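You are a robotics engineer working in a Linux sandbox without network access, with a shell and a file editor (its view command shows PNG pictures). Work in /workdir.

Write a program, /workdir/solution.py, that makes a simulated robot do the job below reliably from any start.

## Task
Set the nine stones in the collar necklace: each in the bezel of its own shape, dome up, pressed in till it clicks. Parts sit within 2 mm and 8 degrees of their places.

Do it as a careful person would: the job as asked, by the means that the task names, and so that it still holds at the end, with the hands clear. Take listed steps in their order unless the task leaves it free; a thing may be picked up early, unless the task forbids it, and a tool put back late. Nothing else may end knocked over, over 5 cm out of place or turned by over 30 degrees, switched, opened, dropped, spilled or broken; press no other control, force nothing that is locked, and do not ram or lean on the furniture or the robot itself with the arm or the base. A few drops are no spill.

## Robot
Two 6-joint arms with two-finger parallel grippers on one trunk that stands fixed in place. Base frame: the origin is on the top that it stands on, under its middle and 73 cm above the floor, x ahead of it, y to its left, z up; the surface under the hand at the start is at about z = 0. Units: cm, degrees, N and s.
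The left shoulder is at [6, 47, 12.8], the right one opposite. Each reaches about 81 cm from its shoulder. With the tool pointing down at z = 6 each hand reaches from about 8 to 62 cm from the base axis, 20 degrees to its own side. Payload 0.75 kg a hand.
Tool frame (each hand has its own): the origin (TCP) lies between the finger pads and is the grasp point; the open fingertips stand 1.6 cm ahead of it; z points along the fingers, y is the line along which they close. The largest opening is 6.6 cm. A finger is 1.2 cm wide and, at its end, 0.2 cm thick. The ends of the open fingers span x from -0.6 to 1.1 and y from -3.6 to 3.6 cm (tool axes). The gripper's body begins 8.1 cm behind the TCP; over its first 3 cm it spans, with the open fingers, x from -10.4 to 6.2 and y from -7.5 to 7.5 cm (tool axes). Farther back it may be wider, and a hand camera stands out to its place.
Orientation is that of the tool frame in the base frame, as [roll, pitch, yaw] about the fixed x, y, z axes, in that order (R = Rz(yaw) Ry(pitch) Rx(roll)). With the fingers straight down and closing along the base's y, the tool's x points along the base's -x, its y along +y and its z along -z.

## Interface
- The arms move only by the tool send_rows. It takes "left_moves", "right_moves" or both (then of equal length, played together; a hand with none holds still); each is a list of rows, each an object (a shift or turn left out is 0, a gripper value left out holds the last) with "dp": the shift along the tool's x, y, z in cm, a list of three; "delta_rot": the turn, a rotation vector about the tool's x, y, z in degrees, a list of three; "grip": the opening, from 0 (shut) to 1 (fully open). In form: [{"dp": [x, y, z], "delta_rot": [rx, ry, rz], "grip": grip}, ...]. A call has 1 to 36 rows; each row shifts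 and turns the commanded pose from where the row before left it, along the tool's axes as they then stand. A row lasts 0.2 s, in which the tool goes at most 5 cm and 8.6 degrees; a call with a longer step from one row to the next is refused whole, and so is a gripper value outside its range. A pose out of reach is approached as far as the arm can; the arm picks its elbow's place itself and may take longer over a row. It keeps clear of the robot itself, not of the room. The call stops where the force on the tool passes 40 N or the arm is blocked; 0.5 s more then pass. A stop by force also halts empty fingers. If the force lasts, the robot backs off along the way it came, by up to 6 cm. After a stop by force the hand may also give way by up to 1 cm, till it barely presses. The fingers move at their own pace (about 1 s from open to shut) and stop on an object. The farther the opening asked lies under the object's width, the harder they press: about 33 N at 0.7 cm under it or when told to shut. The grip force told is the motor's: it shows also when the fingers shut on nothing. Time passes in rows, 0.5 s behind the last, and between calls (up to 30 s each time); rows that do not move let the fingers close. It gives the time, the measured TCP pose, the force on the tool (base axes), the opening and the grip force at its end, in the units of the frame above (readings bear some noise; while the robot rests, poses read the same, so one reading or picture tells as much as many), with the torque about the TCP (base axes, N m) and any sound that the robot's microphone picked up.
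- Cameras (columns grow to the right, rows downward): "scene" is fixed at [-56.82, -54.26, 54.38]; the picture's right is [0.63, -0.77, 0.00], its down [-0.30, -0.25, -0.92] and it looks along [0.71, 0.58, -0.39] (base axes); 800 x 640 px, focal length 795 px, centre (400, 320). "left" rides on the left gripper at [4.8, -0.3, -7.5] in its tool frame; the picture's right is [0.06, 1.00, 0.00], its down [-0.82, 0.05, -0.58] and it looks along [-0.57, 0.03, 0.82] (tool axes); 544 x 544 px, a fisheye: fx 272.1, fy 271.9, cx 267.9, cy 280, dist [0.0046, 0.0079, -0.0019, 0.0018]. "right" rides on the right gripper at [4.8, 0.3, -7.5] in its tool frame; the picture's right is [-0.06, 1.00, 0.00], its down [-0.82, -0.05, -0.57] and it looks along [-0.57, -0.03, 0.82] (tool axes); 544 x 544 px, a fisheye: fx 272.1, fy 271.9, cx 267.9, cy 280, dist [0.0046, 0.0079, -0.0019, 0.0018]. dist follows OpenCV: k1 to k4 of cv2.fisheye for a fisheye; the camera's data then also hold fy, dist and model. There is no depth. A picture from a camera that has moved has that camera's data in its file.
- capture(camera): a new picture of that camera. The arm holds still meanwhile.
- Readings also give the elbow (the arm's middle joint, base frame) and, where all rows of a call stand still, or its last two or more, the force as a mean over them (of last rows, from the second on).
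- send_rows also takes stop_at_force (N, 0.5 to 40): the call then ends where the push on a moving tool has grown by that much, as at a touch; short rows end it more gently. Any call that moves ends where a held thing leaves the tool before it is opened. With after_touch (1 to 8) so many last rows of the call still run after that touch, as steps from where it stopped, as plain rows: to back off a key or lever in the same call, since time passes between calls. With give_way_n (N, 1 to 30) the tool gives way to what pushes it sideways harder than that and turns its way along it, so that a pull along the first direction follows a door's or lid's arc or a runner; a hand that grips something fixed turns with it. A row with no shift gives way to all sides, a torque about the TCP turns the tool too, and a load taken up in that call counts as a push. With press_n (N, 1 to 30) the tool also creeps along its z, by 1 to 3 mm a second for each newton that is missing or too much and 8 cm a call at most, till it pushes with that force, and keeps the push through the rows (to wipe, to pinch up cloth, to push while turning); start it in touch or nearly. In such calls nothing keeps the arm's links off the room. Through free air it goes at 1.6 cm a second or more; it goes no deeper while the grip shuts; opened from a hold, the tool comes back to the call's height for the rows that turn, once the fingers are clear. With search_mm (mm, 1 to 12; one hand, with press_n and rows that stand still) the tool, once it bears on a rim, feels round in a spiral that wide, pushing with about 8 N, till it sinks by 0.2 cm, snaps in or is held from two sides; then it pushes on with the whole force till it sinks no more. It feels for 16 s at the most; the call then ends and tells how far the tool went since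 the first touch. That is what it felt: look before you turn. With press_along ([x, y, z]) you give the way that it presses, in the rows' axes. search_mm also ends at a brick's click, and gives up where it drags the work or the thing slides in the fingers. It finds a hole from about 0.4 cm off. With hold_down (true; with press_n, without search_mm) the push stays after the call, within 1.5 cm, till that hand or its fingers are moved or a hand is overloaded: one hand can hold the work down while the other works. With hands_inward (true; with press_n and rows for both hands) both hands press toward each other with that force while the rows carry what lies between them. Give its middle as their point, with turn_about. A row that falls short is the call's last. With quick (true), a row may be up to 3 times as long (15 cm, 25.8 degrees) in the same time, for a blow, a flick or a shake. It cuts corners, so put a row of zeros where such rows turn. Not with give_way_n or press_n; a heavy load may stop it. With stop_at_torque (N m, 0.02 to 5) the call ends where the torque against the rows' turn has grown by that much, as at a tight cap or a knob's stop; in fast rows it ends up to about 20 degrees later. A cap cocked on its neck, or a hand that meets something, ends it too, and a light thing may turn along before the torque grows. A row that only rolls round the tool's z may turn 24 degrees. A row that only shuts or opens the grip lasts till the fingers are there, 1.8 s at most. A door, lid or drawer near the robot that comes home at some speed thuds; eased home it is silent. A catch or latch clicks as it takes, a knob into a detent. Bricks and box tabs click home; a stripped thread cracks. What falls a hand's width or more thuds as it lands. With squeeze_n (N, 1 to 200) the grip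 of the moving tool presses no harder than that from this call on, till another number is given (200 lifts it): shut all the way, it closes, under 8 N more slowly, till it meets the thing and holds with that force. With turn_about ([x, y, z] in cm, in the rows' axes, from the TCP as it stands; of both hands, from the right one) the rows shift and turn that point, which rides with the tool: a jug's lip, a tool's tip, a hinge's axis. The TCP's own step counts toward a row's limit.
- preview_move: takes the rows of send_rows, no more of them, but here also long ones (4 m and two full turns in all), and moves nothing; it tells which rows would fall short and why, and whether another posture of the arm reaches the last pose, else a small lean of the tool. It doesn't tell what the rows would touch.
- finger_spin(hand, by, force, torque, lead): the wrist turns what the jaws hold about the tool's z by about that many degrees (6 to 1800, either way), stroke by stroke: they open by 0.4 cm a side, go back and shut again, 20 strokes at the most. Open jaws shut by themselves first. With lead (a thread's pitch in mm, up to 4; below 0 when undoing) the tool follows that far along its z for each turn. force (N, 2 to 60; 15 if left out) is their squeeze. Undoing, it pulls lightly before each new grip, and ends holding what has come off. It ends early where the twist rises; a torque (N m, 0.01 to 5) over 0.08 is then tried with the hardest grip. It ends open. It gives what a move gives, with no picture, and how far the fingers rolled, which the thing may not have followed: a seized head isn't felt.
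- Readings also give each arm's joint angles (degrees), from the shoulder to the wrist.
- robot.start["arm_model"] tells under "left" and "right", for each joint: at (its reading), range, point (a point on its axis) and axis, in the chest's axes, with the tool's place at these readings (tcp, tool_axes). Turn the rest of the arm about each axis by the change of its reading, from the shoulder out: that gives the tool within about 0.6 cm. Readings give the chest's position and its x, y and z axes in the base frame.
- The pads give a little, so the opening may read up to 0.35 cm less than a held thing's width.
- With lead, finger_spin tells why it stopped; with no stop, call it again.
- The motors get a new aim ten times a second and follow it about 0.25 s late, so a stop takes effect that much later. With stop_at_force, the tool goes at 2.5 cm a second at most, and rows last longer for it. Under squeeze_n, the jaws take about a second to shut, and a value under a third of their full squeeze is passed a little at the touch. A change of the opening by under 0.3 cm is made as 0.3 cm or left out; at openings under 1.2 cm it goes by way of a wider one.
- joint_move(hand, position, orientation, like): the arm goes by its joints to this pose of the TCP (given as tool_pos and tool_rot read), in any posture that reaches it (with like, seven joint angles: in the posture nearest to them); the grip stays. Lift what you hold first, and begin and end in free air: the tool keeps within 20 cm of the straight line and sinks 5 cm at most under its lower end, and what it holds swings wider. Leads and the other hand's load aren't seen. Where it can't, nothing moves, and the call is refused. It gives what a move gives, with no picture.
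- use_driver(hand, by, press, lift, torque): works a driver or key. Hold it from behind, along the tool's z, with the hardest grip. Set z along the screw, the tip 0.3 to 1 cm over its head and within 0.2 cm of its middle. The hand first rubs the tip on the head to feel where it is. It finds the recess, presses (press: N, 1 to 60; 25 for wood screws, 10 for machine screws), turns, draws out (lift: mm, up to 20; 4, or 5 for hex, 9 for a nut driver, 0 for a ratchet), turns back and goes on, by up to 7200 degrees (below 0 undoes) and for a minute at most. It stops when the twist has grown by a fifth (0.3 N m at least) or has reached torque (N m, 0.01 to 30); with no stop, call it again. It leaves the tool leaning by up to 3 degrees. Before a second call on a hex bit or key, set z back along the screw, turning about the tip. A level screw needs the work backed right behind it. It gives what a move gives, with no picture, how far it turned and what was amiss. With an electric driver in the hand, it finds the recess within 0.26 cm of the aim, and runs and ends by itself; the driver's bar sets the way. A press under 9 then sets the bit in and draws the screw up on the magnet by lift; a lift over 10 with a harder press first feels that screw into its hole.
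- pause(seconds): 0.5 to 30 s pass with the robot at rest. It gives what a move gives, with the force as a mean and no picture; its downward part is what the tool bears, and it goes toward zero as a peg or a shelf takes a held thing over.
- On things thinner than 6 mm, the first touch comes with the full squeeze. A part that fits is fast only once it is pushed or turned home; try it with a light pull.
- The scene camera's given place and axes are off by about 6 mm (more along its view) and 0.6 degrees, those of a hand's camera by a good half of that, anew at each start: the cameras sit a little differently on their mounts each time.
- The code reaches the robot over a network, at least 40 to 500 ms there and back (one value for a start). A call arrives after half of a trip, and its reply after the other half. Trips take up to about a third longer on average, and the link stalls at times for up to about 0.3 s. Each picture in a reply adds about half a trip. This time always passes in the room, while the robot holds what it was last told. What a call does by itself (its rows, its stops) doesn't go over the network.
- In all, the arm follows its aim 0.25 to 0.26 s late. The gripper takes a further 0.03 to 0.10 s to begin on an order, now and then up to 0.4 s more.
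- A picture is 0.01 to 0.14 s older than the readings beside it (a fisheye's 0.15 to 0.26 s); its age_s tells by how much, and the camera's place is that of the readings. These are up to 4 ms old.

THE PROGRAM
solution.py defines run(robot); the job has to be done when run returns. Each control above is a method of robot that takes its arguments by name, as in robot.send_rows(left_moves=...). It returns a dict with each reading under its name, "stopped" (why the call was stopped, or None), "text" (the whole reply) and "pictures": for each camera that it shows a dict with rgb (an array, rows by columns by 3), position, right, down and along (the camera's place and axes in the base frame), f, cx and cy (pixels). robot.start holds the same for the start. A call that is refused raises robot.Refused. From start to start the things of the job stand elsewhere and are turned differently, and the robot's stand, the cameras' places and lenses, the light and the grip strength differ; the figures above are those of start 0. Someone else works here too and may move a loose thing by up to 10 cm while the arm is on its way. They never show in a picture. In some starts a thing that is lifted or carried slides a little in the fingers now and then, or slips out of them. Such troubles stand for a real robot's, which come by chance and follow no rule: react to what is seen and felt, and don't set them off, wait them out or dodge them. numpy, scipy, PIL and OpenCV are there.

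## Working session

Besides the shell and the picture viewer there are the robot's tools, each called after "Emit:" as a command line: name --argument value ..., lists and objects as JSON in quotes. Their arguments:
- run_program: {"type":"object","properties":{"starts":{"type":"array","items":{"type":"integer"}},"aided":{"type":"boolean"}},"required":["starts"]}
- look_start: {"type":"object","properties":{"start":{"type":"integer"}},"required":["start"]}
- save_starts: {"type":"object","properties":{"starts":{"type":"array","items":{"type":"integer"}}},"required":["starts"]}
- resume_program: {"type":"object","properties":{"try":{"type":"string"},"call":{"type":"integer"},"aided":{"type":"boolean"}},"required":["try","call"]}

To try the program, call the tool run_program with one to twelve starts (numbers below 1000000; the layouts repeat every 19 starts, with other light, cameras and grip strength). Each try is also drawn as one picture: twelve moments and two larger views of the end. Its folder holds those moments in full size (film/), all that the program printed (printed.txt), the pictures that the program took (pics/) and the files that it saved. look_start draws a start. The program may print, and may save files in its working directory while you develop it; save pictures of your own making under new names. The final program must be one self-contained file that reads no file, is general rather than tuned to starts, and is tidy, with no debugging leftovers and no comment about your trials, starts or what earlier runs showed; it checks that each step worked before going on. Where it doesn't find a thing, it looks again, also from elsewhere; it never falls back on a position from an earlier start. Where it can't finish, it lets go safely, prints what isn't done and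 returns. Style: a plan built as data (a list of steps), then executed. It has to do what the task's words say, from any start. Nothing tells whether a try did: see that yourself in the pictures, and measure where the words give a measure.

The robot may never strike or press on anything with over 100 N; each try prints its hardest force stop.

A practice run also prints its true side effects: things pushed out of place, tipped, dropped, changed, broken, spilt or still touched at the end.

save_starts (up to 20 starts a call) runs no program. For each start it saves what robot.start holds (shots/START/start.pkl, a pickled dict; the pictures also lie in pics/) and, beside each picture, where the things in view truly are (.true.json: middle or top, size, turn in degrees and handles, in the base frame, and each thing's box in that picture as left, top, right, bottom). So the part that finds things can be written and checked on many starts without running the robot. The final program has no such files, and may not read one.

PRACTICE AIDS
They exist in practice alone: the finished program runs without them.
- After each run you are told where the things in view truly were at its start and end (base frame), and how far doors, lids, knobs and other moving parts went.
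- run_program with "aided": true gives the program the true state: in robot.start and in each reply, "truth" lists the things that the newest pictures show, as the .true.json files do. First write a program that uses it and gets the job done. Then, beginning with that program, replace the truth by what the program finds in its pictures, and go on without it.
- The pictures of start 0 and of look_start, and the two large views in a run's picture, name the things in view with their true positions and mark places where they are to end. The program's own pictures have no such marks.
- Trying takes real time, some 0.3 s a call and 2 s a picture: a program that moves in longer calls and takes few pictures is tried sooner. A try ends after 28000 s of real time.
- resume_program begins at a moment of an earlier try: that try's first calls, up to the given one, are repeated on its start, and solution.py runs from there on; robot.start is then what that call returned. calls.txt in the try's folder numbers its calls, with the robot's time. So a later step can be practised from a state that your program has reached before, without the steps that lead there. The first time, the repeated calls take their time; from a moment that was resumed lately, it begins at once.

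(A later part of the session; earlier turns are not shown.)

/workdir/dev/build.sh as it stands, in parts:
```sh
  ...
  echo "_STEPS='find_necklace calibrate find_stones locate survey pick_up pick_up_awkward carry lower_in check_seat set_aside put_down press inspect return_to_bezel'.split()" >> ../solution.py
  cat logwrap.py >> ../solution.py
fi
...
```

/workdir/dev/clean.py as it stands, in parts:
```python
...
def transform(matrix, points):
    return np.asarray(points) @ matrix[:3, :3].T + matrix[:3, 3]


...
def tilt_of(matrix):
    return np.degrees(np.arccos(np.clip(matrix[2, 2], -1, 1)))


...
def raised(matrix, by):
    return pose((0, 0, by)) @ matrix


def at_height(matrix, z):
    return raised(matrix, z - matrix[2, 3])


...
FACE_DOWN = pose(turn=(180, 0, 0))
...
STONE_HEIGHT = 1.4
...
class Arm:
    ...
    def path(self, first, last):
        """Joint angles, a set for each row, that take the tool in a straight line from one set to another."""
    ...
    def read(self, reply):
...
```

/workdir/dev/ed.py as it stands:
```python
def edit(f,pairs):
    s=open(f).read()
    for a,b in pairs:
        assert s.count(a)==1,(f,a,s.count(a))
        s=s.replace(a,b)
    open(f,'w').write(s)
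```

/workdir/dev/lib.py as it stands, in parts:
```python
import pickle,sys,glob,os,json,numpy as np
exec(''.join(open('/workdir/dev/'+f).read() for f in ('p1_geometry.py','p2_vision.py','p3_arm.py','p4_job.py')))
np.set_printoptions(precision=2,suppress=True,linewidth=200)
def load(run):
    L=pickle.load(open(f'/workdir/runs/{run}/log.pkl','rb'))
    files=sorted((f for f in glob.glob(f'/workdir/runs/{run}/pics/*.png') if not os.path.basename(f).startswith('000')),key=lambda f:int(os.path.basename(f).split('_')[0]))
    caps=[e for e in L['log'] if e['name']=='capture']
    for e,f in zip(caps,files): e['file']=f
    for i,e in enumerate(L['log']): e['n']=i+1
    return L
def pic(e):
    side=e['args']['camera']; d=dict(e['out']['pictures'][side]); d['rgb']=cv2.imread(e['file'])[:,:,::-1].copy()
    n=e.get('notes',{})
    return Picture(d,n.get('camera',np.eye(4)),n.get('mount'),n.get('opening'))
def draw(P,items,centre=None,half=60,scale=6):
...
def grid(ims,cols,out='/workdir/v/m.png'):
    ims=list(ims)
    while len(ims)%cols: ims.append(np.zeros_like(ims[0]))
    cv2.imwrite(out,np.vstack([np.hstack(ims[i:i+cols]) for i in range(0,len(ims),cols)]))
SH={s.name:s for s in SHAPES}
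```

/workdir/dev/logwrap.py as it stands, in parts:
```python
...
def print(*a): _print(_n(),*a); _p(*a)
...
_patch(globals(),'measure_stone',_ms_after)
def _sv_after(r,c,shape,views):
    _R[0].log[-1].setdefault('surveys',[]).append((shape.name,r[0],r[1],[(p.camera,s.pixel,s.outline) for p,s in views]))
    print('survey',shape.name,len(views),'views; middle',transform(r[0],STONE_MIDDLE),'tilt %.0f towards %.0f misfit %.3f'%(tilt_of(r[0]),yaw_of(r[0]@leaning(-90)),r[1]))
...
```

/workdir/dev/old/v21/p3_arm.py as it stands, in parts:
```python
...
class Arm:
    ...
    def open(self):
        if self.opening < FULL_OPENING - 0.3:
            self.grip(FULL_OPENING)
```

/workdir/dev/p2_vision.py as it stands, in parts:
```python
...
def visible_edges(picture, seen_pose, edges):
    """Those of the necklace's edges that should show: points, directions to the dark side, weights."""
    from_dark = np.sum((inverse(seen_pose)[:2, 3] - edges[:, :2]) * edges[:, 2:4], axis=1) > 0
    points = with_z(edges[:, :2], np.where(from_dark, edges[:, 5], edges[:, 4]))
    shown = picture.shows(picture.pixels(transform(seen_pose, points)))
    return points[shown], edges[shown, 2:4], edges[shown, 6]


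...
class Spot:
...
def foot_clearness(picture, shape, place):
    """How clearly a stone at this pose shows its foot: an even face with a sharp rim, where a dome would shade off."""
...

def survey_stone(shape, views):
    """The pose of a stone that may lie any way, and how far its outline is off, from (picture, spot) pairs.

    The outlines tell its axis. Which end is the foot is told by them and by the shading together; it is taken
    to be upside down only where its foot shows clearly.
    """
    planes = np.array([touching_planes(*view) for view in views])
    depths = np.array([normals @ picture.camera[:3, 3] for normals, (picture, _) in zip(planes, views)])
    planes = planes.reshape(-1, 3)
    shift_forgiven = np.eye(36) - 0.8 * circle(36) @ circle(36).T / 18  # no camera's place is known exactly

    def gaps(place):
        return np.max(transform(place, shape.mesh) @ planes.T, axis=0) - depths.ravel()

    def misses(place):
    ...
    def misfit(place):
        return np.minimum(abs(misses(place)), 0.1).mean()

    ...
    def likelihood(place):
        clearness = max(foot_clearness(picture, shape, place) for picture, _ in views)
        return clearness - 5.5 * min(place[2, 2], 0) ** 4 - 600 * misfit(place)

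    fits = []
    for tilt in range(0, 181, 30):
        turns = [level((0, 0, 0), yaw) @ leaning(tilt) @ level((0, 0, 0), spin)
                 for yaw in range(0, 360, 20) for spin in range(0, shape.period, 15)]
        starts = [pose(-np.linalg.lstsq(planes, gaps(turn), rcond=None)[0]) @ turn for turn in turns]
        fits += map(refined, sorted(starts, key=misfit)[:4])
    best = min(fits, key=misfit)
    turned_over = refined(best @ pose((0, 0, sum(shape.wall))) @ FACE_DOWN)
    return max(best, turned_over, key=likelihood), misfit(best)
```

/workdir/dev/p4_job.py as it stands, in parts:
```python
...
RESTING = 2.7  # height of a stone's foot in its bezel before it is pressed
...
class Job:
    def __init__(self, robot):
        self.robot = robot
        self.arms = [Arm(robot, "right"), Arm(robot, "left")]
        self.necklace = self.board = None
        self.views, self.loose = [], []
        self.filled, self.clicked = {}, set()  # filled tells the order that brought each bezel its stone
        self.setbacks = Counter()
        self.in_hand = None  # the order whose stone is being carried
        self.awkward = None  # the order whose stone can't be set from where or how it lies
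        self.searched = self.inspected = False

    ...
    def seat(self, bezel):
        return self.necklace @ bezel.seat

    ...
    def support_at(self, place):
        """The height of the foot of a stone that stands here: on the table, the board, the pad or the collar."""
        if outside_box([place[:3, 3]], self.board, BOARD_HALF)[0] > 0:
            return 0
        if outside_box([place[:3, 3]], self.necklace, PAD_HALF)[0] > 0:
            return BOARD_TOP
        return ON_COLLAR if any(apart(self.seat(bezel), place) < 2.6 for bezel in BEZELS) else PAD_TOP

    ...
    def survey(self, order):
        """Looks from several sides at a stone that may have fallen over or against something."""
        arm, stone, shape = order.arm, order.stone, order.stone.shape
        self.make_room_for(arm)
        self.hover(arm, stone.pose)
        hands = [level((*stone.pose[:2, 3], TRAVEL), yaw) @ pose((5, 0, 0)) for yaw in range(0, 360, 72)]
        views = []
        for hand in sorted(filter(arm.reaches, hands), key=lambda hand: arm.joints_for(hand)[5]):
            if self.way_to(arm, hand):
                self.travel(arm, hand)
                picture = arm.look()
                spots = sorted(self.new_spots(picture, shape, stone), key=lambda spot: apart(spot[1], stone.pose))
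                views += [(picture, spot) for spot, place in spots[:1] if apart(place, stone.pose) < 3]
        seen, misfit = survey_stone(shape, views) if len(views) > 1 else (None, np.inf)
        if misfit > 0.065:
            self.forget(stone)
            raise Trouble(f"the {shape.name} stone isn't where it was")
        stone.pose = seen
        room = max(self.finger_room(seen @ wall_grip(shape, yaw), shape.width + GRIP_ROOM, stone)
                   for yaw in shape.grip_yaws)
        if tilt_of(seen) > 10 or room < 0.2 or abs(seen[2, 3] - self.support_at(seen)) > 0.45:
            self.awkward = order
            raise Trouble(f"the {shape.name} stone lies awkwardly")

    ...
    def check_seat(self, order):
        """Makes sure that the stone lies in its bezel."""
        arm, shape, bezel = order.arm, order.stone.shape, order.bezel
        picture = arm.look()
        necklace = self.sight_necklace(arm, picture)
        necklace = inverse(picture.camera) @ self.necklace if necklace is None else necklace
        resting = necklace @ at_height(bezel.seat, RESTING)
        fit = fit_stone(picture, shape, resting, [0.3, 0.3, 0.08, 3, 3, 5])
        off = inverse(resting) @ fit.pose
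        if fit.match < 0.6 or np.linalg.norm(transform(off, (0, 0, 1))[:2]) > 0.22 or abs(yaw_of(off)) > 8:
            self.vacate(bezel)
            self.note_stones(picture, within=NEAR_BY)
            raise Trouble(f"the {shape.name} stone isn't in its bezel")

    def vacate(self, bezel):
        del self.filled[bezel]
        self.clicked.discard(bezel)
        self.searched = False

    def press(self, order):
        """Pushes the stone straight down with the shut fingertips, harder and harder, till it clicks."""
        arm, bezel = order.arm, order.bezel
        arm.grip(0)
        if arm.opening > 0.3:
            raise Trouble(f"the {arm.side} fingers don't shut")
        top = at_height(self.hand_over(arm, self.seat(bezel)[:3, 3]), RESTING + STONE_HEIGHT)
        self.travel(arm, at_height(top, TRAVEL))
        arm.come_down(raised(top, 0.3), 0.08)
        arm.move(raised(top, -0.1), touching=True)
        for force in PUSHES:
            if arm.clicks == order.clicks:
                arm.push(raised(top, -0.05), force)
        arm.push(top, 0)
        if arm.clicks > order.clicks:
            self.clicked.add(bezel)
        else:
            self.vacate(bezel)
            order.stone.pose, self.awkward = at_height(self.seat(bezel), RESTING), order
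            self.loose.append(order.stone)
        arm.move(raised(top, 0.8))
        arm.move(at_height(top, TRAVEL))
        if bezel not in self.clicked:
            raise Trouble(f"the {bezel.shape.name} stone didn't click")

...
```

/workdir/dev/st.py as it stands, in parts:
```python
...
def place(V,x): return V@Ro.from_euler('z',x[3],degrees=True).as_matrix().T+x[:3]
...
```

View /workdir/v/m.png

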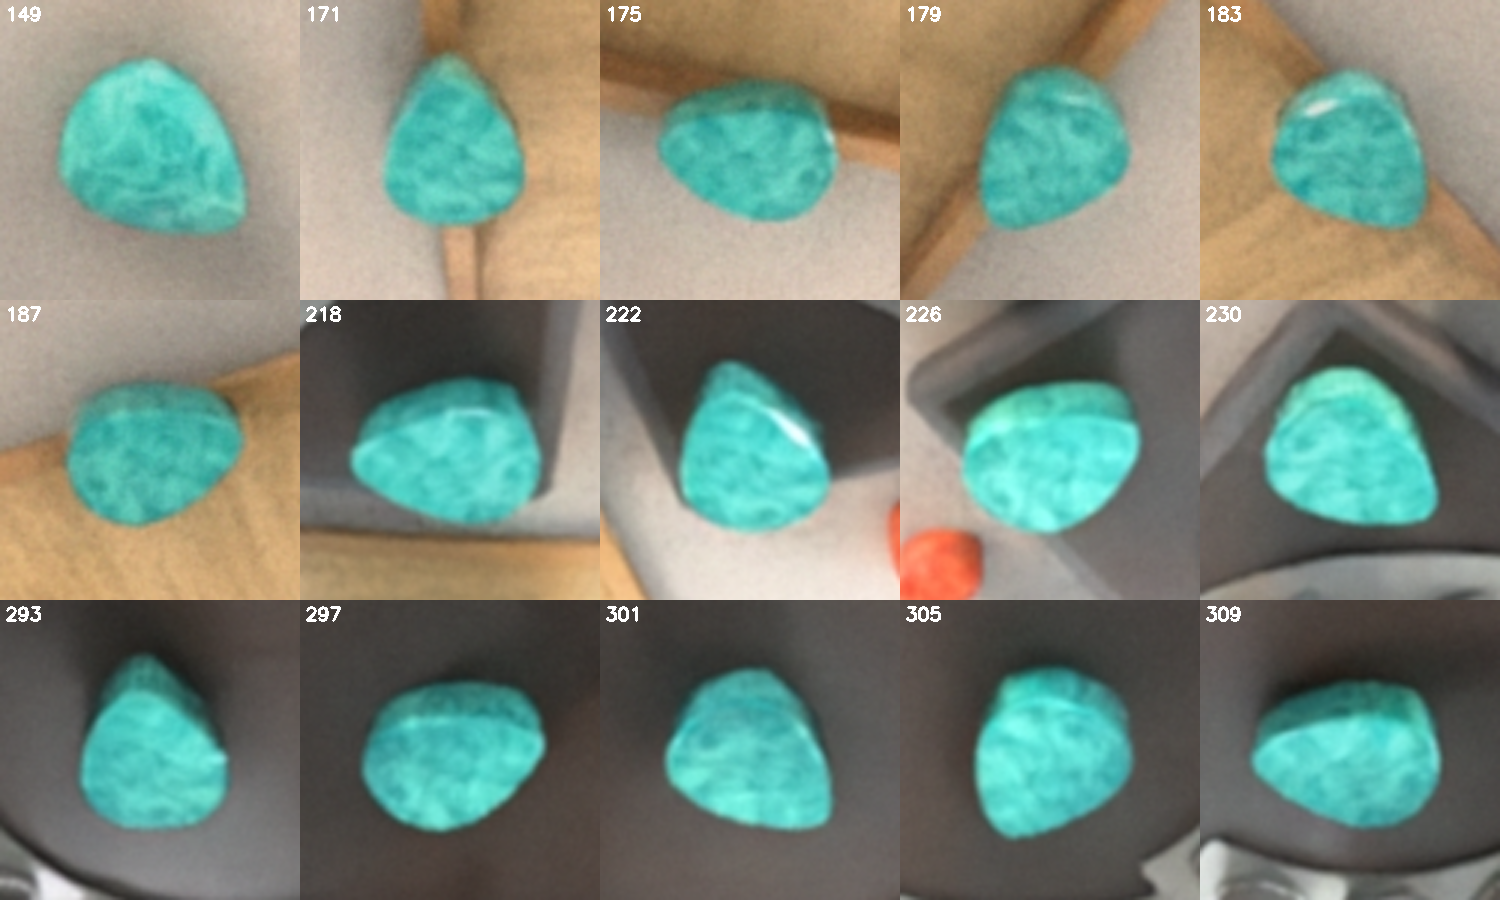

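```bash
cd /workdir && cat > dev/h4.py <<'EOF'
import sys,inspect
sys.path.insert(0,'/workdir/dev')
from lib import *
src=open('/workdir/dev/p2_vision.py').read()
src=src[src.index('def survey_stone'):].replace('return max(best, turned_over, key=likelihood), misfit(best)','return [(p,misfit(p),[foot_clearness(P,shape,p) for P,_ in views]) for p in (best,turned_over)]')
exec(src)
out=[]
for run in sys.argv[2:]:
    L=load(run); log=L['log']; J=Job.__new__(Job); J.board=None
    for i,e in enumerate(log):
        nt=e.get('notes',{})
        if nt.get('necklace') is not None:
            J.necklace=nt['necklace']
            if J.board is None: J.board=nt['necklace']
        for name,p,m,v in e.get('surveys',[]):
            if 25<tilt_of(p)<155: continue
            views=[];ns=[]
            for cam,px,ol in v:
                c=next(c for c in log[i::-1] if c['name']=='capture' and np.allclose(c.get('notes',{}).get('camera',0),cam))
                views.append((pic(c),Spot(px,ol))); ns.append(c['n'])
            r=survey_stone(SH[name],views)
            r.sort(key=lambda x:tilt_of(x[0]))
            crop=[draw(P,[],s.pixel,40,2) for P,s in views]
            out.append(dict(run=run,n=e['n'],name=name,chosen=p,r=r,support=J.support_at(p),ns=ns,crop=crop,v=v))
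pickle.dump(out,open(sys.argv[1],'wb'))
EOF
(time python3 dev/h4.py /tmp/h4a.pkl $(cd runs; ls -d 020_* 024_*)) 2>&1 | tail -4 &
(time python3 dev/h4.py /tmp/h4b.pkl $(cd runs; ls -d 021_* 025_*)) 2>&1 | tail -4; wait
cat > dev/h5.py <<'EOF'
import sys
sys.path.insert(0,'/workdir/dev')
from lib import *
D=pickle.load(open('/tmp/h4a.pkl','rb'))+pickle.load(open('/tmp/h4b.pkl','rb'))
for k,d in enumerate(D):
    s=SH[d['name']]
    print('%2d %-16s %4d %s %s sup %.2f'%(k,d['run'],d['n'],d['name'][:4],'UP  ' if tilt_of(d['chosen'])<90 else 'DOWN',d['support']),' | '.join('t%3.0f low %+.2f mis %.3f cl %.1f'%(tilt_of(p),transform(p,s.mesh)[:,2].min()-d['support'],m,max(c)) for p,m,c in d['r']))
EOF
python3 dev/h5.py
```

```text
real	0m1.688s
user	0m1.173s
sys	0m0.144s

real	0m36.887s
user	0m41.972s
sys	0m0.626sTraceback (most recent call last):
  File "/workdir/dev/h5.py", line 4, in <module>
    D=pickle.load(open('/tmp/h4a.pkl','rb'))+pickle.load(open('/tmp/h4b.pkl','rb'))
                  ~~~~^^^^^^^^^^^^^^^^^^^^^
FileNotFoundError: [Errno 2] No such file or directory: '/tmp/h4a.pkl'
```

```bash
cd /workdir && python3 dev/h4.py /tmp/h4a.pkl $(cd runs; ls -d 020_* 024_*) 2>&1 | tail -8
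```

```text
  File "/workdir/dev/h4.py", line 21, in <module>
    r=survey_stone(SH[name],views)
  File "<string>", line 7, in survey_stone
  File "<string>", line 527, in touching_planes
  File "<string>", line 520, in whole_outline
  File "<string>", line 520, in <genexpr>
cv2.error: OpenCV(4.12.0) /io/opencv/modules/imgproc/src/geometry.cpp:105: error: (-215:Assertion failed) total >= 0 && (depth == CV_32S || depth == CV_32F) in function 'pointPolygonTest'
```

```bash
cd /workdir && sed -i 's/Spot(px,ol)/Spot(px,np.float32(ol))/' dev/h4.py && python3 dev/h4.py /tmp/h4a.pkl $(cd runs; ls -d 020_* 024_*) 2>&1 | tail -8; python3 dev/h5.py
```

```text
 0 020_start1         68 tear UP   sup 2.75 t 22 low -0.52 mis 0.022 cl 0.0 | t159 low -0.58 mis 0.023 cl 1.1
 1 020_start1        112 tear UP   sup 2.40 t  0 low -0.07 mis 0.019 cl 0.0 | t180 low -0.34 mis 0.019 cl 1.2
 2 020_start1        450 hexa DOWN sup 0.90 t  4 low +0.17 mis 0.027 cl 0.0 | t176 low +0.01 mis 0.027 cl 8.8
 3 020_start1        549 hexa DOWN sup 2.40 t  5 low +0.22 mis 0.021 cl 0.0 | t175 low +0.06 mis 0.021 cl 9.0
 4 020_start1        640 hexa UP   sup 2.40 t  0 low +0.02 mis 0.016 cl 0.0 | t180 low -0.18 mis 0.016 cl 1.7
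 5 020_start1        844 oval DOWN sup 2.40 t  2 low -0.05 mis 0.027 cl 0.0 | t178 low -0.31 mis 0.027 cl 1.3
 6 020_start1        909 roun DOWN sup 0.90 t  3 low +0.03 mis 0.016 cl 0.0 | t177 low -0.15 mis 0.016 cl 2.2
 7 020_start1        941 roun DOWN sup 0.90 t  0 low +0.06 mis 0.016 cl 0.0 | t180 low -0.14 mis 0.016 cl 1.7
 8 020_start1        973 roun DOWN sup 0.90 t  1 low +0.04 mis 0.015 cl 0.0 | t179 low -0.16 mis 0.015 cl 1.9
 9 020_start1       1005 roun DOWN sup 0.90 t  1 low +0.03 mis 0.018 cl 0.0 | t179 low -0.16 mis 0.018 cl 2.1
10 020_start1       1037 roun DOWN sup 0.90 t  1 low +0.05 mis 0.017 cl 0.0 | t179 low -0.14 mis 0.017 cl 1.7
11 020_start17        73 oval DOWN sup 2.40 t  6 low +0.01 mis 0.015 cl 0.0 | t174 low -0.21 mis 0.014 cl 1.1
12 020_start17       156 oval UP   sup 2.40 t  1 low +0.00 mis 0.013 cl 0.0 | t179 low -0.28 mis 0.013 cl 1.9
13 020_start17       206 oval DOWN sup 0.90 t  1 low +0.04 mis 0.015 cl 0.0 | t180 low -0.25 mis 0.015 cl 0.5
14 020_start17       248 oval DOWN sup 2.40 t  2 low +0.00 mis 0.029 cl 0.0 | t179 low -0.27 mis 0.029 cl 2.7
15 020_start17       291 oval DOWN sup 2.40 t  2 low -0.02 mis 0.026 cl 0.0 | t178 low -0.29 mis 0.026 cl 2.0
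16 020_start17       376 oval DOWN sup 2.40 t  0 low +0.04 mis 0.013 cl 0.0 | t179 low -0.24 mis 0.014 cl 1.8
17 020_start17       455 oval DOWN sup 2.40 t  2 low -0.00 mis 0.026 cl 0.0 | t178 low -0.28 mis 0.026 cl 2.1
18 020_start17       496 oval DOWN sup 2.40 t  2 low -0.00 mis 0.026 cl 0.0 | t178 low -0.27 mis 0.026 cl 1.8
19 020_start17       537 oval DOWN sup 2.40 t  1 low +0.01 mis 0.025 cl 0.0 | t180 low -0.27 mis 0.025 cl 2.0
20 020_start17       576 oval DOWN sup 2.40 t  2 low +0.02 mis 0.029 cl 0.0 | t178 low -0.26 mis 0.029 cl 2.1
21 020_start17       692 squa UP   sup 2.40 t  2 low -0.01 mis 0.017 cl 0.0 | t179 low -0.27 mis 0.017 cl 2.0
22 020_start17       793 hexa DOWN sup 0.90 t  0 low +0.00 mis 0.018 cl 0.0 | t180 low -0.19 mis 0.018 cl 1.7
23 020_start17       830 hexa DOWN sup 0.90 t  1 low -0.01 mis 0.017 cl 0.0 | t179 low -0.21 mis 0.017 cl 2.1
24 020_start17       920 hexa UP   sup 2.40 t  1 low +0.08 mis 0.018 cl 0.0 | t179 low -0.11 mis 0.018 cl 2.6
25 020_start17      1072 squa DOWN sup 0.90 t  4 low -0.12 mis 0.027 cl 0.0 | t176 low -0.36 mis 0.027 cl 1.0
26 020_start17      1123 squa UP   sup 2.40 t  0 low +0.08 mis 0.020 cl 0.0 | t180 low -0.19 mis 0.020 cl 1.8
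27 020_start17      1160 squa UP   sup 2.40 t  2 low +0.05 mis 0.015 cl 0.0 | t178 low -0.20 mis 0.016 cl 2.0
28 020_start17      1214 hexa DOWN sup 0.90 t  5 low -0.13 mis 0.018 cl 0.0 | t175 low -0.29 mis 0.018 cl 1.4
29 020_start17      1261 hexa UP   sup 2.40 t  2 low +0.07 mis 0.016 cl 0.0 | t178 low -0.12 mis 0.016 cl 3.4
30 020_start18       137 squa DOWN sup 2.40 t  0 low +0.28 mis 0.025 cl 0.0 | t180 low +0.01 mis 0.025 cl 10.3
31 020_start18       231 squa UP   sup 2.40 t  2 low -0.07 mis 0.035 cl 0.0 | t178 low -0.32 mis 0.035 cl 1.5
32 020_start18       324 squa UP   sup 0.90 t  2 low -0.07 mis 0.026 cl 0.0 | t178 low -0.32 mis 0.026 cl 0.7
33 020_start18       395 hexa DOWN sup 0.90 t  2 low -0.05 mis 0.019 cl 0.0 | t178 low -0.23 mis 0.019 cl 1.8
34 020_start18       477 hexa UP   sup 2.40 t  1 low +0.02 mis 0.017 cl 0.0 | t179 low -0.17 mis 0.017 cl 2.3
35 020_start18       688 roun UP   sup 2.40 t  2 low +0.04 mis 0.013 cl 0.0 | t178 low -0.15 mis 0.013 cl 1.6
36 020_start18       748 hexa DOWN sup 0.90 t  2 low -0.14 mis 0.022 cl 0.0 | t178 low -0.33 mis 0.022 cl 1.2
37 020_start18       791 hexa DOWN sup 2.40 t  2 low +0.02 mis 0.015 cl 0.0 | t178 low -0.17 mis 0.015 cl 1.8
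38 020_start18       889 hexa UP   sup 2.40 t  2 low +0.00 mis 0.017 cl 0.0 | t178 low -0.18 mis 0.017 cl 1.9
39 020_start18       949 roun UP   sup 0.90 t  1 low -0.03 mis 0.016 cl 0.0 | t179 low -0.23 mis 0.016 cl 1.3
40 020_start18       996 roun DOWN sup 2.40 t  1 low +0.05 mis 0.012 cl 0.0 | t179 low -0.14 mis 0.012 cl 2.6
41 020_start18      1078 roun DOWN sup 2.40 t  2 low +0.09 mis 0.013 cl 0.0 | t178 low -0.10 mis 0.013 cl 2.0
42 020_start18      1171 roun DOWN sup 2.40 t  1 low +0.02 mis 0.014 cl 0.0 | t179 low -0.18 mis 0.014 cl 1.8
43 020_start18      1263 roun DOWN sup 2.40 t  1 low +0.08 mis 0.016 cl 0.0 | t179 low -0.11 mis 0.016 cl 2.6
44 020_start18      1353 roun DOWN sup 2.40 t  1 low +0.05 mis 0.015 cl 0.0 | t179 low -0.14 mis 0.015 cl 1.8
45 020_start3         99 oval DOWN sup 2.40 t  1 low +0.32 mis 0.048 cl 0.0 | t176 low +0.03 mis 0.047 cl 11.3
46 020_start3        225 roun DOWN sup 0.90 t  2 low +0.01 mis 0.011 cl 0.0 | t178 low -0.18 mis 0.011 cl 1.4
47 020_start3        315 roun UP   sup 2.40 t  1 low +0.11 mis 0.015 cl 0.0 | t179 low -0.09 mis 0.015 cl 1.7
48 020_start3        353 roun DOWN sup 2.40 t  0 low +0.12 mis 0.019 cl 0.0 | t180 low -0.08 mis 0.019 cl 2.1
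49 020_start3        435 roun DOWN sup 2.40 t  0 low +0.02 mis 0.013 cl 0.0 | t180 low -0.18 mis 0.013 cl 1.8
50 020_start3        519 roun DOWN sup 2.40 t  2 low +0.08 mis 0.017 cl 0.0 | t178 low -0.11 mis 0.017 cl 1.6
51 020_start3        626 roun UP   sup 2.40 t  1 low +0.06 mis 0.017 cl 0.0 | t179 low -0.14 mis 0.017 cl 1.5
52 020_start3        704 squa UP   sup 0.90 t  3 low +0.12 mis 0.031 cl 0.0 | t177 low -0.12 mis 0.031 cl 11.1
53 020_start3        778 squa DOWN sup 2.40 t  6 low +0.15 mis 0.025 cl 0.0 | t174 low -0.06 mis 0.024 cl 16.7
54 020_start3        868 squa UP   sup 2.40 t  2 low -0.07 mis 0.016 cl 0.0 | t178 low -0.33 mis 0.016 cl 3.0
55 020_start3        948 hexa UP   sup 2.75 t 22 low -0.14 mis 0.019 cl 0.0 | t159 low -0.17 mis 0.020 cl 2.2
56 020_start3        987 hexa DOWN sup 2.40 t  1 low +0.06 mis 0.015 cl 0.0 | t179 low -0.13 mis 0.015 cl 2.9
57 020_start5        103 tear DOWN sup 2.40 t  0 low -0.09 mis 0.018 cl 0.0 | t180 low -0.36 mis 0.018 cl 2.3
58 020_start5        141 tear DOWN sup 2.40 t  1 low -0.13 mis 0.019 cl 0.0 | t179 low -0.39 mis 0.019 cl 3.6
59 020_start5        179 tear UP   sup 2.40 t  1 low -0.09 mis 0.017 cl 0.0 | t179 low -0.35 mis 0.017 cl 3.6
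60 020_start5        251 oval UP   sup 2.40 t  0 low -0.04 mis 0.013 cl 0.0 | t180 low -0.32 mis 0.013 cl 0.9
61 020_start5        370 squa UP   sup 2.40 t  1 low -0.04 mis 0.015 cl 0.0 | t179 low -0.30 mis 0.015 cl 3.1
62 020_start5        441 hexa DOWN sup 0.90 t  3 low -0.04 mis 0.021 cl 0.0 | t177 low -0.21 mis 0.021 cl 1.3
63 020_start5        564 hexa DOWN sup 2.40 t  2 low +0.23 mis 0.023 cl 0.0 | t178 low +0.05 mis 0.023 cl 15.0
64 020_start5        608 oval UP   sup 0.90 t  1 low -0.06 mis 0.015 cl 0.0 | t179 low -0.34 mis 0.015 cl 1.2
65 020_start5        665 squa DOWN sup 0.00 t  1 low +0.03 mis 0.016 cl 0.0 | t179 low -0.24 mis 0.016 cl 1.0
66 020_start5        715 squa DOWN sup 2.40 t  5 low +0.16 mis 0.023 cl 0.0 | t175 low -0.07 mis 0.023 cl 14.8
67 020_start5        802 squa UP   sup 2.40 t  0 low -0.07 mis 0.016 cl 0.0 | t180 low -0.33 mis 0.016 cl 2.2
68 020_start5        838 squa UP   sup 2.40 t  1 low -0.06 mis 0.014 cl 0.0 | t179 low -0.32 mis 0.014 cl 2.1
69 020_start5        911 roun DOWN sup 0.90 t  2 low -0.04 mis 0.012 cl 0.0 | t178 low -0.23 mis 0.012 cl 1.7
70 020_start5        999 roun UP   sup 2.40 t  1 low +0.05 mis 0.014 cl 0.0 | t179 low -0.15 mis 0.014 cl 2.7
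71 020_start5       1055 hexa UP   sup 0.90 t  0 low +0.04 mis 0.019 cl 0.0 | t180 low -0.16 mis 0.019 cl 2.1
72 020_start5       1098 hexa UP   sup 2.40 t  1 low -0.02 mis 0.015 cl 0.0 | t179 low -0.21 mis 0.015 cl 2.2
73 020_start5       1133 hexa DOWN sup 2.40 t  1 low +0.00 mis 0.016 cl 0.0 | t179 low -0.19 mis 0.016 cl 2.2
74 020_start5       1214 hexa DOWN sup 2.40 t  4 low -0.04 mis 0.017 cl 0.0 | t176 low -0.20 mis 0.017 cl 4.5
75 020_start5       1296 hexa DOWN sup 2.40 t  1 low +0.04 mis 0.018 cl 0.0 | t179 low -0.16 mis 0.018 cl 3.2
76 020_start5       1379 hexa UP   sup 2.40 t  1 low -0.01 mis 0.016 cl 0.0 | t179 low -0.20 mis 0.016 cl 2.6
77 020_start5       1443 roun DOWN sup 0.90 t  1 low +0.04 mis 0.020 cl 0.0 | t179 low -0.15 mis 0.020 cl 2.2
78 020_start5       1530 roun UP   sup 2.40 t  3 low +0.06 mis 0.014 cl 0.0 | t177 low -0.11 mis 0.014 cl 3.6
79 020_start8        183 hexa UP   sup 2.40 t  1 low +0.12 mis 0.018 cl 0.0 | t179 low -0.07 mis 0.018 cl 1.7
80 020_start8        351 squa DOWN sup 0.90 t  5 low +0.19 mis 0.033 cl 0.0 | t175 low -0.04 mis 0.033 cl 12.7
81 020_start8        457 squa UP   sup 2.40 t  1 low +0.02 mis 0.017 cl 0.0 | t179 low -0.23 mis 0.017 cl 1.8
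82 020_start8        518 hexa DOWN sup 0.90 t  4 low -0.15 mis 0.019 cl 0.0 | t176 low -0.31 mis 0.019 cl 1.8
83 020_start8        557 hexa DOWN sup 2.40 t  2 low +0.03 mis 0.018 cl 0.0 | t178 low -0.16 mis 0.018 cl 3.1
84 020_start8        634 hexa DOWN sup 2.40 t  0 low +0.31 mis 0.020 cl 0.0 | t180 low +0.11 mis 0.020 cl 14.1
85 020_start8        712 hexa UP   sup 2.40 t  1 low +0.05 mis 0.018 cl 0.0 | t179 low -0.14 mis 0.018 cl 3.4
86 020_start8        888 roun UP   sup 2.40 t  4 low +0.30 mis 0.025 cl 0.0 | t176 low +0.13 mis 0.025 cl 9.4
87 020_start8        965 roun UP   sup 2.40 t  0 low +0.34 mis 0.025 cl 0.0 | t180 low +0.14 mis 0.025 cl 11.5
88 020_start8       1040 roun DOWN sup 2.40 t  1 low +0.33 mis 0.023 cl 0.0 | t179 low +0.14 mis 0.023 cl 10.6
89 020_start8       1129 roun DOWN sup 2.40 t  1 low +0.07 mis 0.014 cl 0.0 | t179 low -0.12 mis 0.014 cl 2.2
90 020_start8       1225 roun UP   sup 2.40 t  2 low +0.05 mis 0.012 cl 0.0 | t178 low -0.14 mis 0.012 cl 1.9
91 020_start8       1275 tear DOWN sup 0.90 t  2 low -0.11 mis 0.017 cl 0.0 | t178 low -0.36 mis 0.017 cl 3.2
92 020_start8       1326 tear UP   sup 2.40 t  1 low -0.05 mis 0.016 cl 0.0 | t179 low -0.31 mis 0.016 cl 2.5
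93 024_start190008    89 hexa UP   sup 0.90 t  6 low -0.11 mis 0.041 cl 0.0 | t174 low -0.26 mis 0.041 cl 0.6
94 024_start190008   127 hexa UP   sup 0.90 t  0 low -0.03 mis 0.022 cl 0.0 | t180 low -0.23 mis 0.022 cl 0.8
95 024_start190008   165 hexa UP   sup 0.90 t  4 low -0.08 mis 0.020 cl 0.0 | t176 low -0.24 mis 0.020 cl 0.8
96 024_start190008   195 hexa UP   sup 0.90 t  7 low -0.06 mis 0.031 cl 0.0 | t173 low -0.20 mis 0.031 cl 1.1
97 024_start190008   225 hexa UP   sup 0.90 t  5 low -0.11 mis 0.023 cl 0.0 | t175 low -0.27 mis 0.023 cl 1.2
98 024_start190008   255 hexa UP   sup 0.90 t  5 low -0.10 mis 0.032 cl 0.0 | t175 low -0.25 mis 0.032 cl 0.9
99 024_start190008   285 hexa UP   sup 0.90 t 10 low -0.08 mis 0.044 cl 0.0 | t170 low -0.20 mis 0.044 cl 0.8
100 024_start190008   326 hexa UP   sup 2.40 t  2 low +0.15 mis 0.024 cl 0.0 | t178 low -0.03 mis 0.024 cl 2.6
101 024_start190008   626 hexa UP   sup 0.90 t  1 low +0.01 mis 0.032 cl 0.0 | t179 low -0.18 mis 0.032 cl 1.4
102 024_start95013    173 squa UP   sup 0.90 t  3 low -0.19 mis 0.031 cl 0.0 | t177 low -0.44 mis 0.031 cl 1.4
103 024_start95013    313 oval UP   sup 0.90 t  1 low -0.12 mis 0.022 cl 0.0 | t179 low -0.40 mis 0.022 cl 1.6
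104 024_start95013    378 squa UP   sup 0.00 t  1 low +0.04 mis 0.019 cl 0.0 | t179 low -0.22 mis 0.019 cl 1.0
105 021_start1        112 oval UP   sup 2.40 t  4 low +0.05 mis 0.047 cl 0.0 | t176 low -0.19 mis 0.047 cl 1.1
106 021_start1        193 squa UP   sup 2.40 t  3 low -0.02 mis 0.015 cl 0.0 | t177 low -0.26 mis 0.015 cl 1.2
107 021_start1        315 hexa DOWN sup 2.40 t  2 low +0.29 mis 0.023 cl 0.0 | t178 low +0.11 mis 0.023 cl 13.0
108 021_start1        399 hexa UP   sup 2.40 t  1 low -0.02 mis 0.017 cl 0.0 | t179 low -0.21 mis 0.017 cl 2.8
109 021_start1        488 roun UP   sup 0.90 t  1 low -0.01 mis 0.014 cl 0.0 | t179 low -0.20 mis 0.014 cl 0.9
110 021_start1        554 oval UP   sup 0.90 t  1 low -0.04 mis 0.019 cl 0.0 | t179 low -0.32 mis 0.019 cl 2.4
111 021_start1        639 oval DOWN sup 2.40 t 10 low +0.24 mis 0.049 cl 0.0 | t171 low +0.07 mis 0.049 cl 8.7
112 021_start1        721 oval UP   sup 2.40 t  2 low +0.05 mis 0.034 cl 0.0 | t178 low -0.22 mis 0.034 cl 1.5
113 021_start1        783 squa UP   sup 0.00 t  2 low +0.05 mis 0.020 cl 0.0 | t178 low -0.21 mis 0.020 cl 1.1
114 021_start1        841 hexa UP   sup 0.90 t  5 low -0.06 mis 0.024 cl 0.0 | t175 low -0.21 mis 0.024 cl 2.2
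115 021_start1        923 hexa DOWN sup 2.40 t  3 low +0.23 mis 0.024 cl 0.0 | t177 low +0.06 mis 0.024 cl 11.1
116 021_start1       1005 hexa UP   sup 2.40 t  1 low +0.03 mis 0.021 cl 0.0 | t179 low -0.16 mis 0.021 cl 4.3
117 021_start1       1065 roun UP   sup 0.90 t  0 low +0.01 mis 0.013 cl 0.0 | t180 low -0.19 mis 0.013 cl 3.1
118 021_start1       1152 roun DOWN sup 2.40 t  3 low +0.26 mis 0.021 cl 0.0 | t177 low +0.09 mis 0.021 cl 8.0
119 021_start1       1230 roun UP   sup 2.40 t  1 low +0.01 mis 0.014 cl 0.0 | t179 low -0.18 mis 0.014 cl 2.6
120 021_start13        65 tear UP   sup 2.40 t  1 low -0.07 mis 0.049 cl 0.0 | t179 low -0.33 mis 0.049 cl 1.1
121 021_start13       331 oval UP   sup 2.40 t  0 low -0.07 mis 0.014 cl 0.0 | t180 low -0.34 mis 0.014 cl 1.7
122 021_start17       256 roun UP   sup 2.40 t  1 low +0.09 mis 0.017 cl 0.0 | t179 low -0.11 mis 0.017 cl 2.0
123 021_start17       310 oval UP   sup 0.90 t  1 low +0.01 mis 0.017 cl 0.0 | t179 low -0.28 mis 0.018 cl 0.9
124 021_start17       493 oval UP   sup 2.40 t  0 low +0.04 mis 0.014 cl 0.0 | t180 low -0.24 mis 0.014 cl 1.1
125 021_start17       572 squa UP   sup 2.40 t  2 low +0.00 mis 0.015 cl 0.0 | t179 low -0.25 mis 0.015 cl 2.6
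126 021_start17       679 hexa UP   sup 2.75 t 21 low -0.28 mis 0.019 cl 0.0 | t160 low -0.33 mis 0.019 cl 2.5
127 021_start17       719 hexa UP   sup 2.40 t  1 low +0.08 mis 0.018 cl 0.0 | t179 low -0.11 mis 0.018 cl 3.1
128 021_start17       784 roun UP   sup 0.90 t  1 low +0.02 mis 0.013 cl 0.0 | t179 low -0.18 mis 0.013 cl 1.6
129 021_start17       828 roun DOWN sup 0.90 t  5 low +0.22 mis 0.027 cl 0.0 | t175 low +0.06 mis 0.027 cl 10.3
130 021_start17       912 roun UP   sup 2.40 t  2 low +0.12 mis 0.019 cl 0.0 | t178 low -0.07 mis 0.019 cl 2.3
131 021_start18       344 hexa UP   sup 0.90 t  2 low -0.00 mis 0.019 cl 0.0 | t178 low -0.18 mis 0.019 cl 1.7
132 021_start18       518 roun UP   sup 2.40 t  4 low -0.01 mis 0.014 cl 0.0 | t176 low -0.18 mis 0.014 cl 2.2
133 021_start3         64 tear UP   sup 2.75 t  1 low +0.18 mis 0.016 cl 0.0 | t179 low -0.08 mis 0.016 cl 2.0
134 021_start3        148 oval DOWN sup 0.90 t  5 low +0.21 mis 0.032 cl 0.0 | t175 low -0.02 mis 0.032 cl 5.7
135 021_start3        241 oval UP   sup 2.40 t  1 low +0.01 mis 0.017 cl 0.0 | t179 low -0.27 mis 0.017 cl 2.4
136 021_start3        404 roun UP   sup 2.40 t  0 low +0.02 mis 0.016 cl 0.0 | t180 low -0.18 mis 0.016 cl 1.8
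137 021_start3        462 roun UP   sup 0.90 t  1 low +0.04 mis 0.013 cl 0.0 | t179 low -0.16 mis 0.013 cl 1.2
138 021_start3        528 oval UP   sup 0.90 t  0 low -0.03 mis 0.018 cl 0.0 | t180 low -0.32 mis 0.018 cl 1.4
139 021_start3        568 oval DOWN sup 0.90 t  7 low -0.02 mis 0.033 cl 0.0 | t172 low -0.23 mis 0.033 cl 6.7
140 021_start3        653 oval UP   sup 2.40 t  2 low +0.01 mis 0.014 cl 0.0 | t179 low -0.26 mis 0.015 cl 2.7
141 021_start3        739 squa UP   sup 2.40 t  1 low -0.03 mis 0.014 cl 0.0 | t179 low -0.29 mis 0.015 cl 2.0
142 021_start8        267 tear DOWN sup 2.40 t  3 low +0.23 mis 0.024 cl 0.0 | t177 low -0.00 mis 0.024 cl 10.0
143 021_start8        351 tear UP   sup 2.40 t  0 low +0.02 mis 0.014 cl 0.0 | t180 low -0.25 mis 0.014 cl 2.7
144 021_start8        473 oval UP   sup 2.40 t  1 low -0.08 mis 0.013 cl 0.0 | t179 low -0.36 mis 0.012 cl 1.4
145 021_start8        575 squa UP   sup 0.90 t  2 low -0.07 mis 0.020 cl 0.0 | t178 low -0.32 mis 0.020 cl 1.4
146 025_start190008   187 tear UP   sup 0.90 t  3 low +0.39 mis 0.031 cl 0.0 | t177 low +0.16 mis 0.031 cl 2.1
147 025_start190008   230 tear UP   sup 2.40 t  2 low +0.24 mis 0.024 cl 0.0 | t178 low +0.00 mis 0.024 cl 4.5
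148 025_start190008   309 tear UP   sup 2.40 t  1 low +0.24 mis 0.024 cl 0.0 | t179 low -0.02 mis 0.024 cl 4.9
149 025_start190008   396 tear UP   sup 2.40 t  1 low +0.22 mis 0.025 cl 0.0 | t179 low -0.04 mis 0.025 cl 4.0
150 025_start190008   476 tear UP   sup 2.40 t  1 low +0.23 mis 0.024 cl 0.0 | t179 low -0.03 mis 0.024 cl 3.4
151 025_start190008   574 tear UP   sup 2.40 t  1 low +0.23 mis 0.023 cl 0.0 | t179 low -0.04 mis 0.023 cl 3.7
152 025_start190008   654 tear UP   sup 2.40 t  1 low +0.24 mis 0.024 cl 0.0 | t179 low -0.02 mis 0.024 cl 4.0
153 025_start190008   736 tear UP   sup 2.40 t  1 low +0.21 mis 0.023 cl 0.0 | t179 low -0.04 mis 0.023 cl 3.6
154 025_start190008   816 tear UP   sup 2.40 t  1 low +0.21 mis 0.022 cl 0.0 | t179 low -0.05 mis 0.022 cl 4.1
155 025_start190008   910 tear UP   sup 2.40 t  1 low +0.21 mis 0.024 cl 0.0 | t179 low -0.05 mis 0.024 cl 4.4
```

```bash
cd /workdir/dev && python3 - <<'EOF'
from ed import edit
edit('p2_vision.py',[
('''def survey_stone(shape, views):
    """The pose of a stone that may lie any way, and how far its outline is off, from (picture, spot) pairs.

    The outlines tell its axis. Which end is the foot is told by them and by the shading together; it is taken
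    to be upside down only where its foot shows clearly.
    """
''','''def survey_stone(shape, views, support_at):
    """The pose of a stone that may lie any way, and how far its outline is off, from (picture, spot) pairs.

    The outlines tell its axis. Which end is the foot is told by them, by the shading and by whether the stone
    would rest on what is under it; it is taken to be upside down only where these speak clearly for that.
    """
'''),
('''        return clearness - 5.5 * min(place[2, 2], 0) ** 4 - 600 * misfit(place)
''','''        floating = transform(place, shape.mesh)[:, 2].min() - support_at(place)
        return clearness - 4.3 * min(place[2, 2], 0) ** 4 - 600 * misfit(place) - 10 * abs(floating)
'''),
])
edit('p4_job.py',[
('survey_stone(shape, views) if','survey_stone(shape, views, self.support_at) if'),
('''        self.setbacks = Counter()
''','''        self.setbacks, self.vain_presses = Counter(), Counter()
'''),
('''            self.vacate(bezel)
            order.stone.pose, self.awkward = at_height(self.seat(bezel), RESTING), order
            self.loose.append(order.stone)
''','''            self.take_back(order)
'''),
('''    def press(self, order):
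''','''    def take_back(self, order):
        """Marks a stone that didn't click to be lifted out; every second time, as one that is upside down."""
        self.vacate(order.bezel)
        self.vain_presses[order.bezel] += 1
        order.stone.pose = at_height(self.seat(order.bezel), RESTING)
        if self.vain_presses[order.bezel] % 2 == 0:
            order.stone.pose = raised(order.stone.pose, STONE_HEIGHT) @ FACE_DOWN
        self.loose.append(order.stone)
        self.awkward = order

    def press(self, order):
'''),
])
s=open('logwrap.py').read().replace('def _sv_after(r,c,shape,views):','def _sv_after(r,c,shape,views,*a):'); open('logwrap.py','w').write(s)
EOF
cat x6.py; cd ..; python3 - <<'EOF'
import sys
sys.path.insert(0,'/workdir/dev')
from lib import *
D=pickle.load(open('/tmp/h4a.pkl','rb'))+pickle.load(open('/tmp/h4b.pkl','rb'))
sc=[]
for k,d in enumerate(D):
    s=SH[d['name']]
    l=[max(c)-4.3*min(p[2,2],0)**4-600*m-10*abs(transform(p,s.mesh)[:,2].min()-d['support']) for p,m,c in d['r']]
    sc.append(l[1]-l[0])
o=np.argsort(sc)
near=[k for k in o if -1.8<sc[k]<2.5]
print([(k,round(sc[k],1)) for k in map(int,near)])
ims=[]
for k in near:
    c=[x.copy() for x in D[k]['crop'][:4]]
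    while len(c)<4: c.append(np.zeros_like(c[0]))
    cv2.putText(c[0],'%d: %.1f'%(k,sc[k]),(3,15),0,.5,(255,255,255),2); ims+=c
grid(ims,8)
EOF
```

```text
# ---- development: drops injected to exercise the recovery
_carry=Job.carry; _count=Counter(); _rng=np.random.default_rng()
def _dropping(self,order):
    _count[order.bezel]+=1
    if _count[order.bezel]==1 and _rng.random()<0.55:
        arm=order.arm; goal=at_height(self.goal(order),CARRY)@inverse(order.held)
        mid=at_height(arm.hand,goal[2,3]); mid[:2,3]+=_rng.uniform(0.25,0.92)*(goal[:2,3]-mid[:2,3])
        self.travel(arm,mid,height=CARRY+GRIP_HEIGHT)
        arm.send([{"grip":(arm.opening+0.8)/6.6,"dp":[0.3,0,0]},{"dp":[0.8,0,0]},{"dp":[0.8,0,0]}])
        arm.aim=None
        raise Trouble(f'INJECTED drop {order.stone.shape.name} {mid[:3,3]}')
    _carry(self,order)
Job.carry=_dropping
[(55, np.float64(-1.6)), (130, np.float64(-1.6)), (127, np.float64(-1.5)), (74, np.float64(-1.4)), (29, np.float64(-1.4)), (133, np.float64(-1.3)), (116, np.float64(-1.3)), (126, np.float64(-1.2)), (78, np.float64(-1.2)), (100, np.float64(-0.4)), (146, np.float64(0.1)), (139, np.float64(0.5)), (153, np.float64(1.0)), (150, np.float64(1.1)), (151, np.float64(1.2)), (154, np.float64(1.3)), (149, np.float64(1.4)), (155, np.float64(1.7)), (152, np.float64(2.0))]
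```

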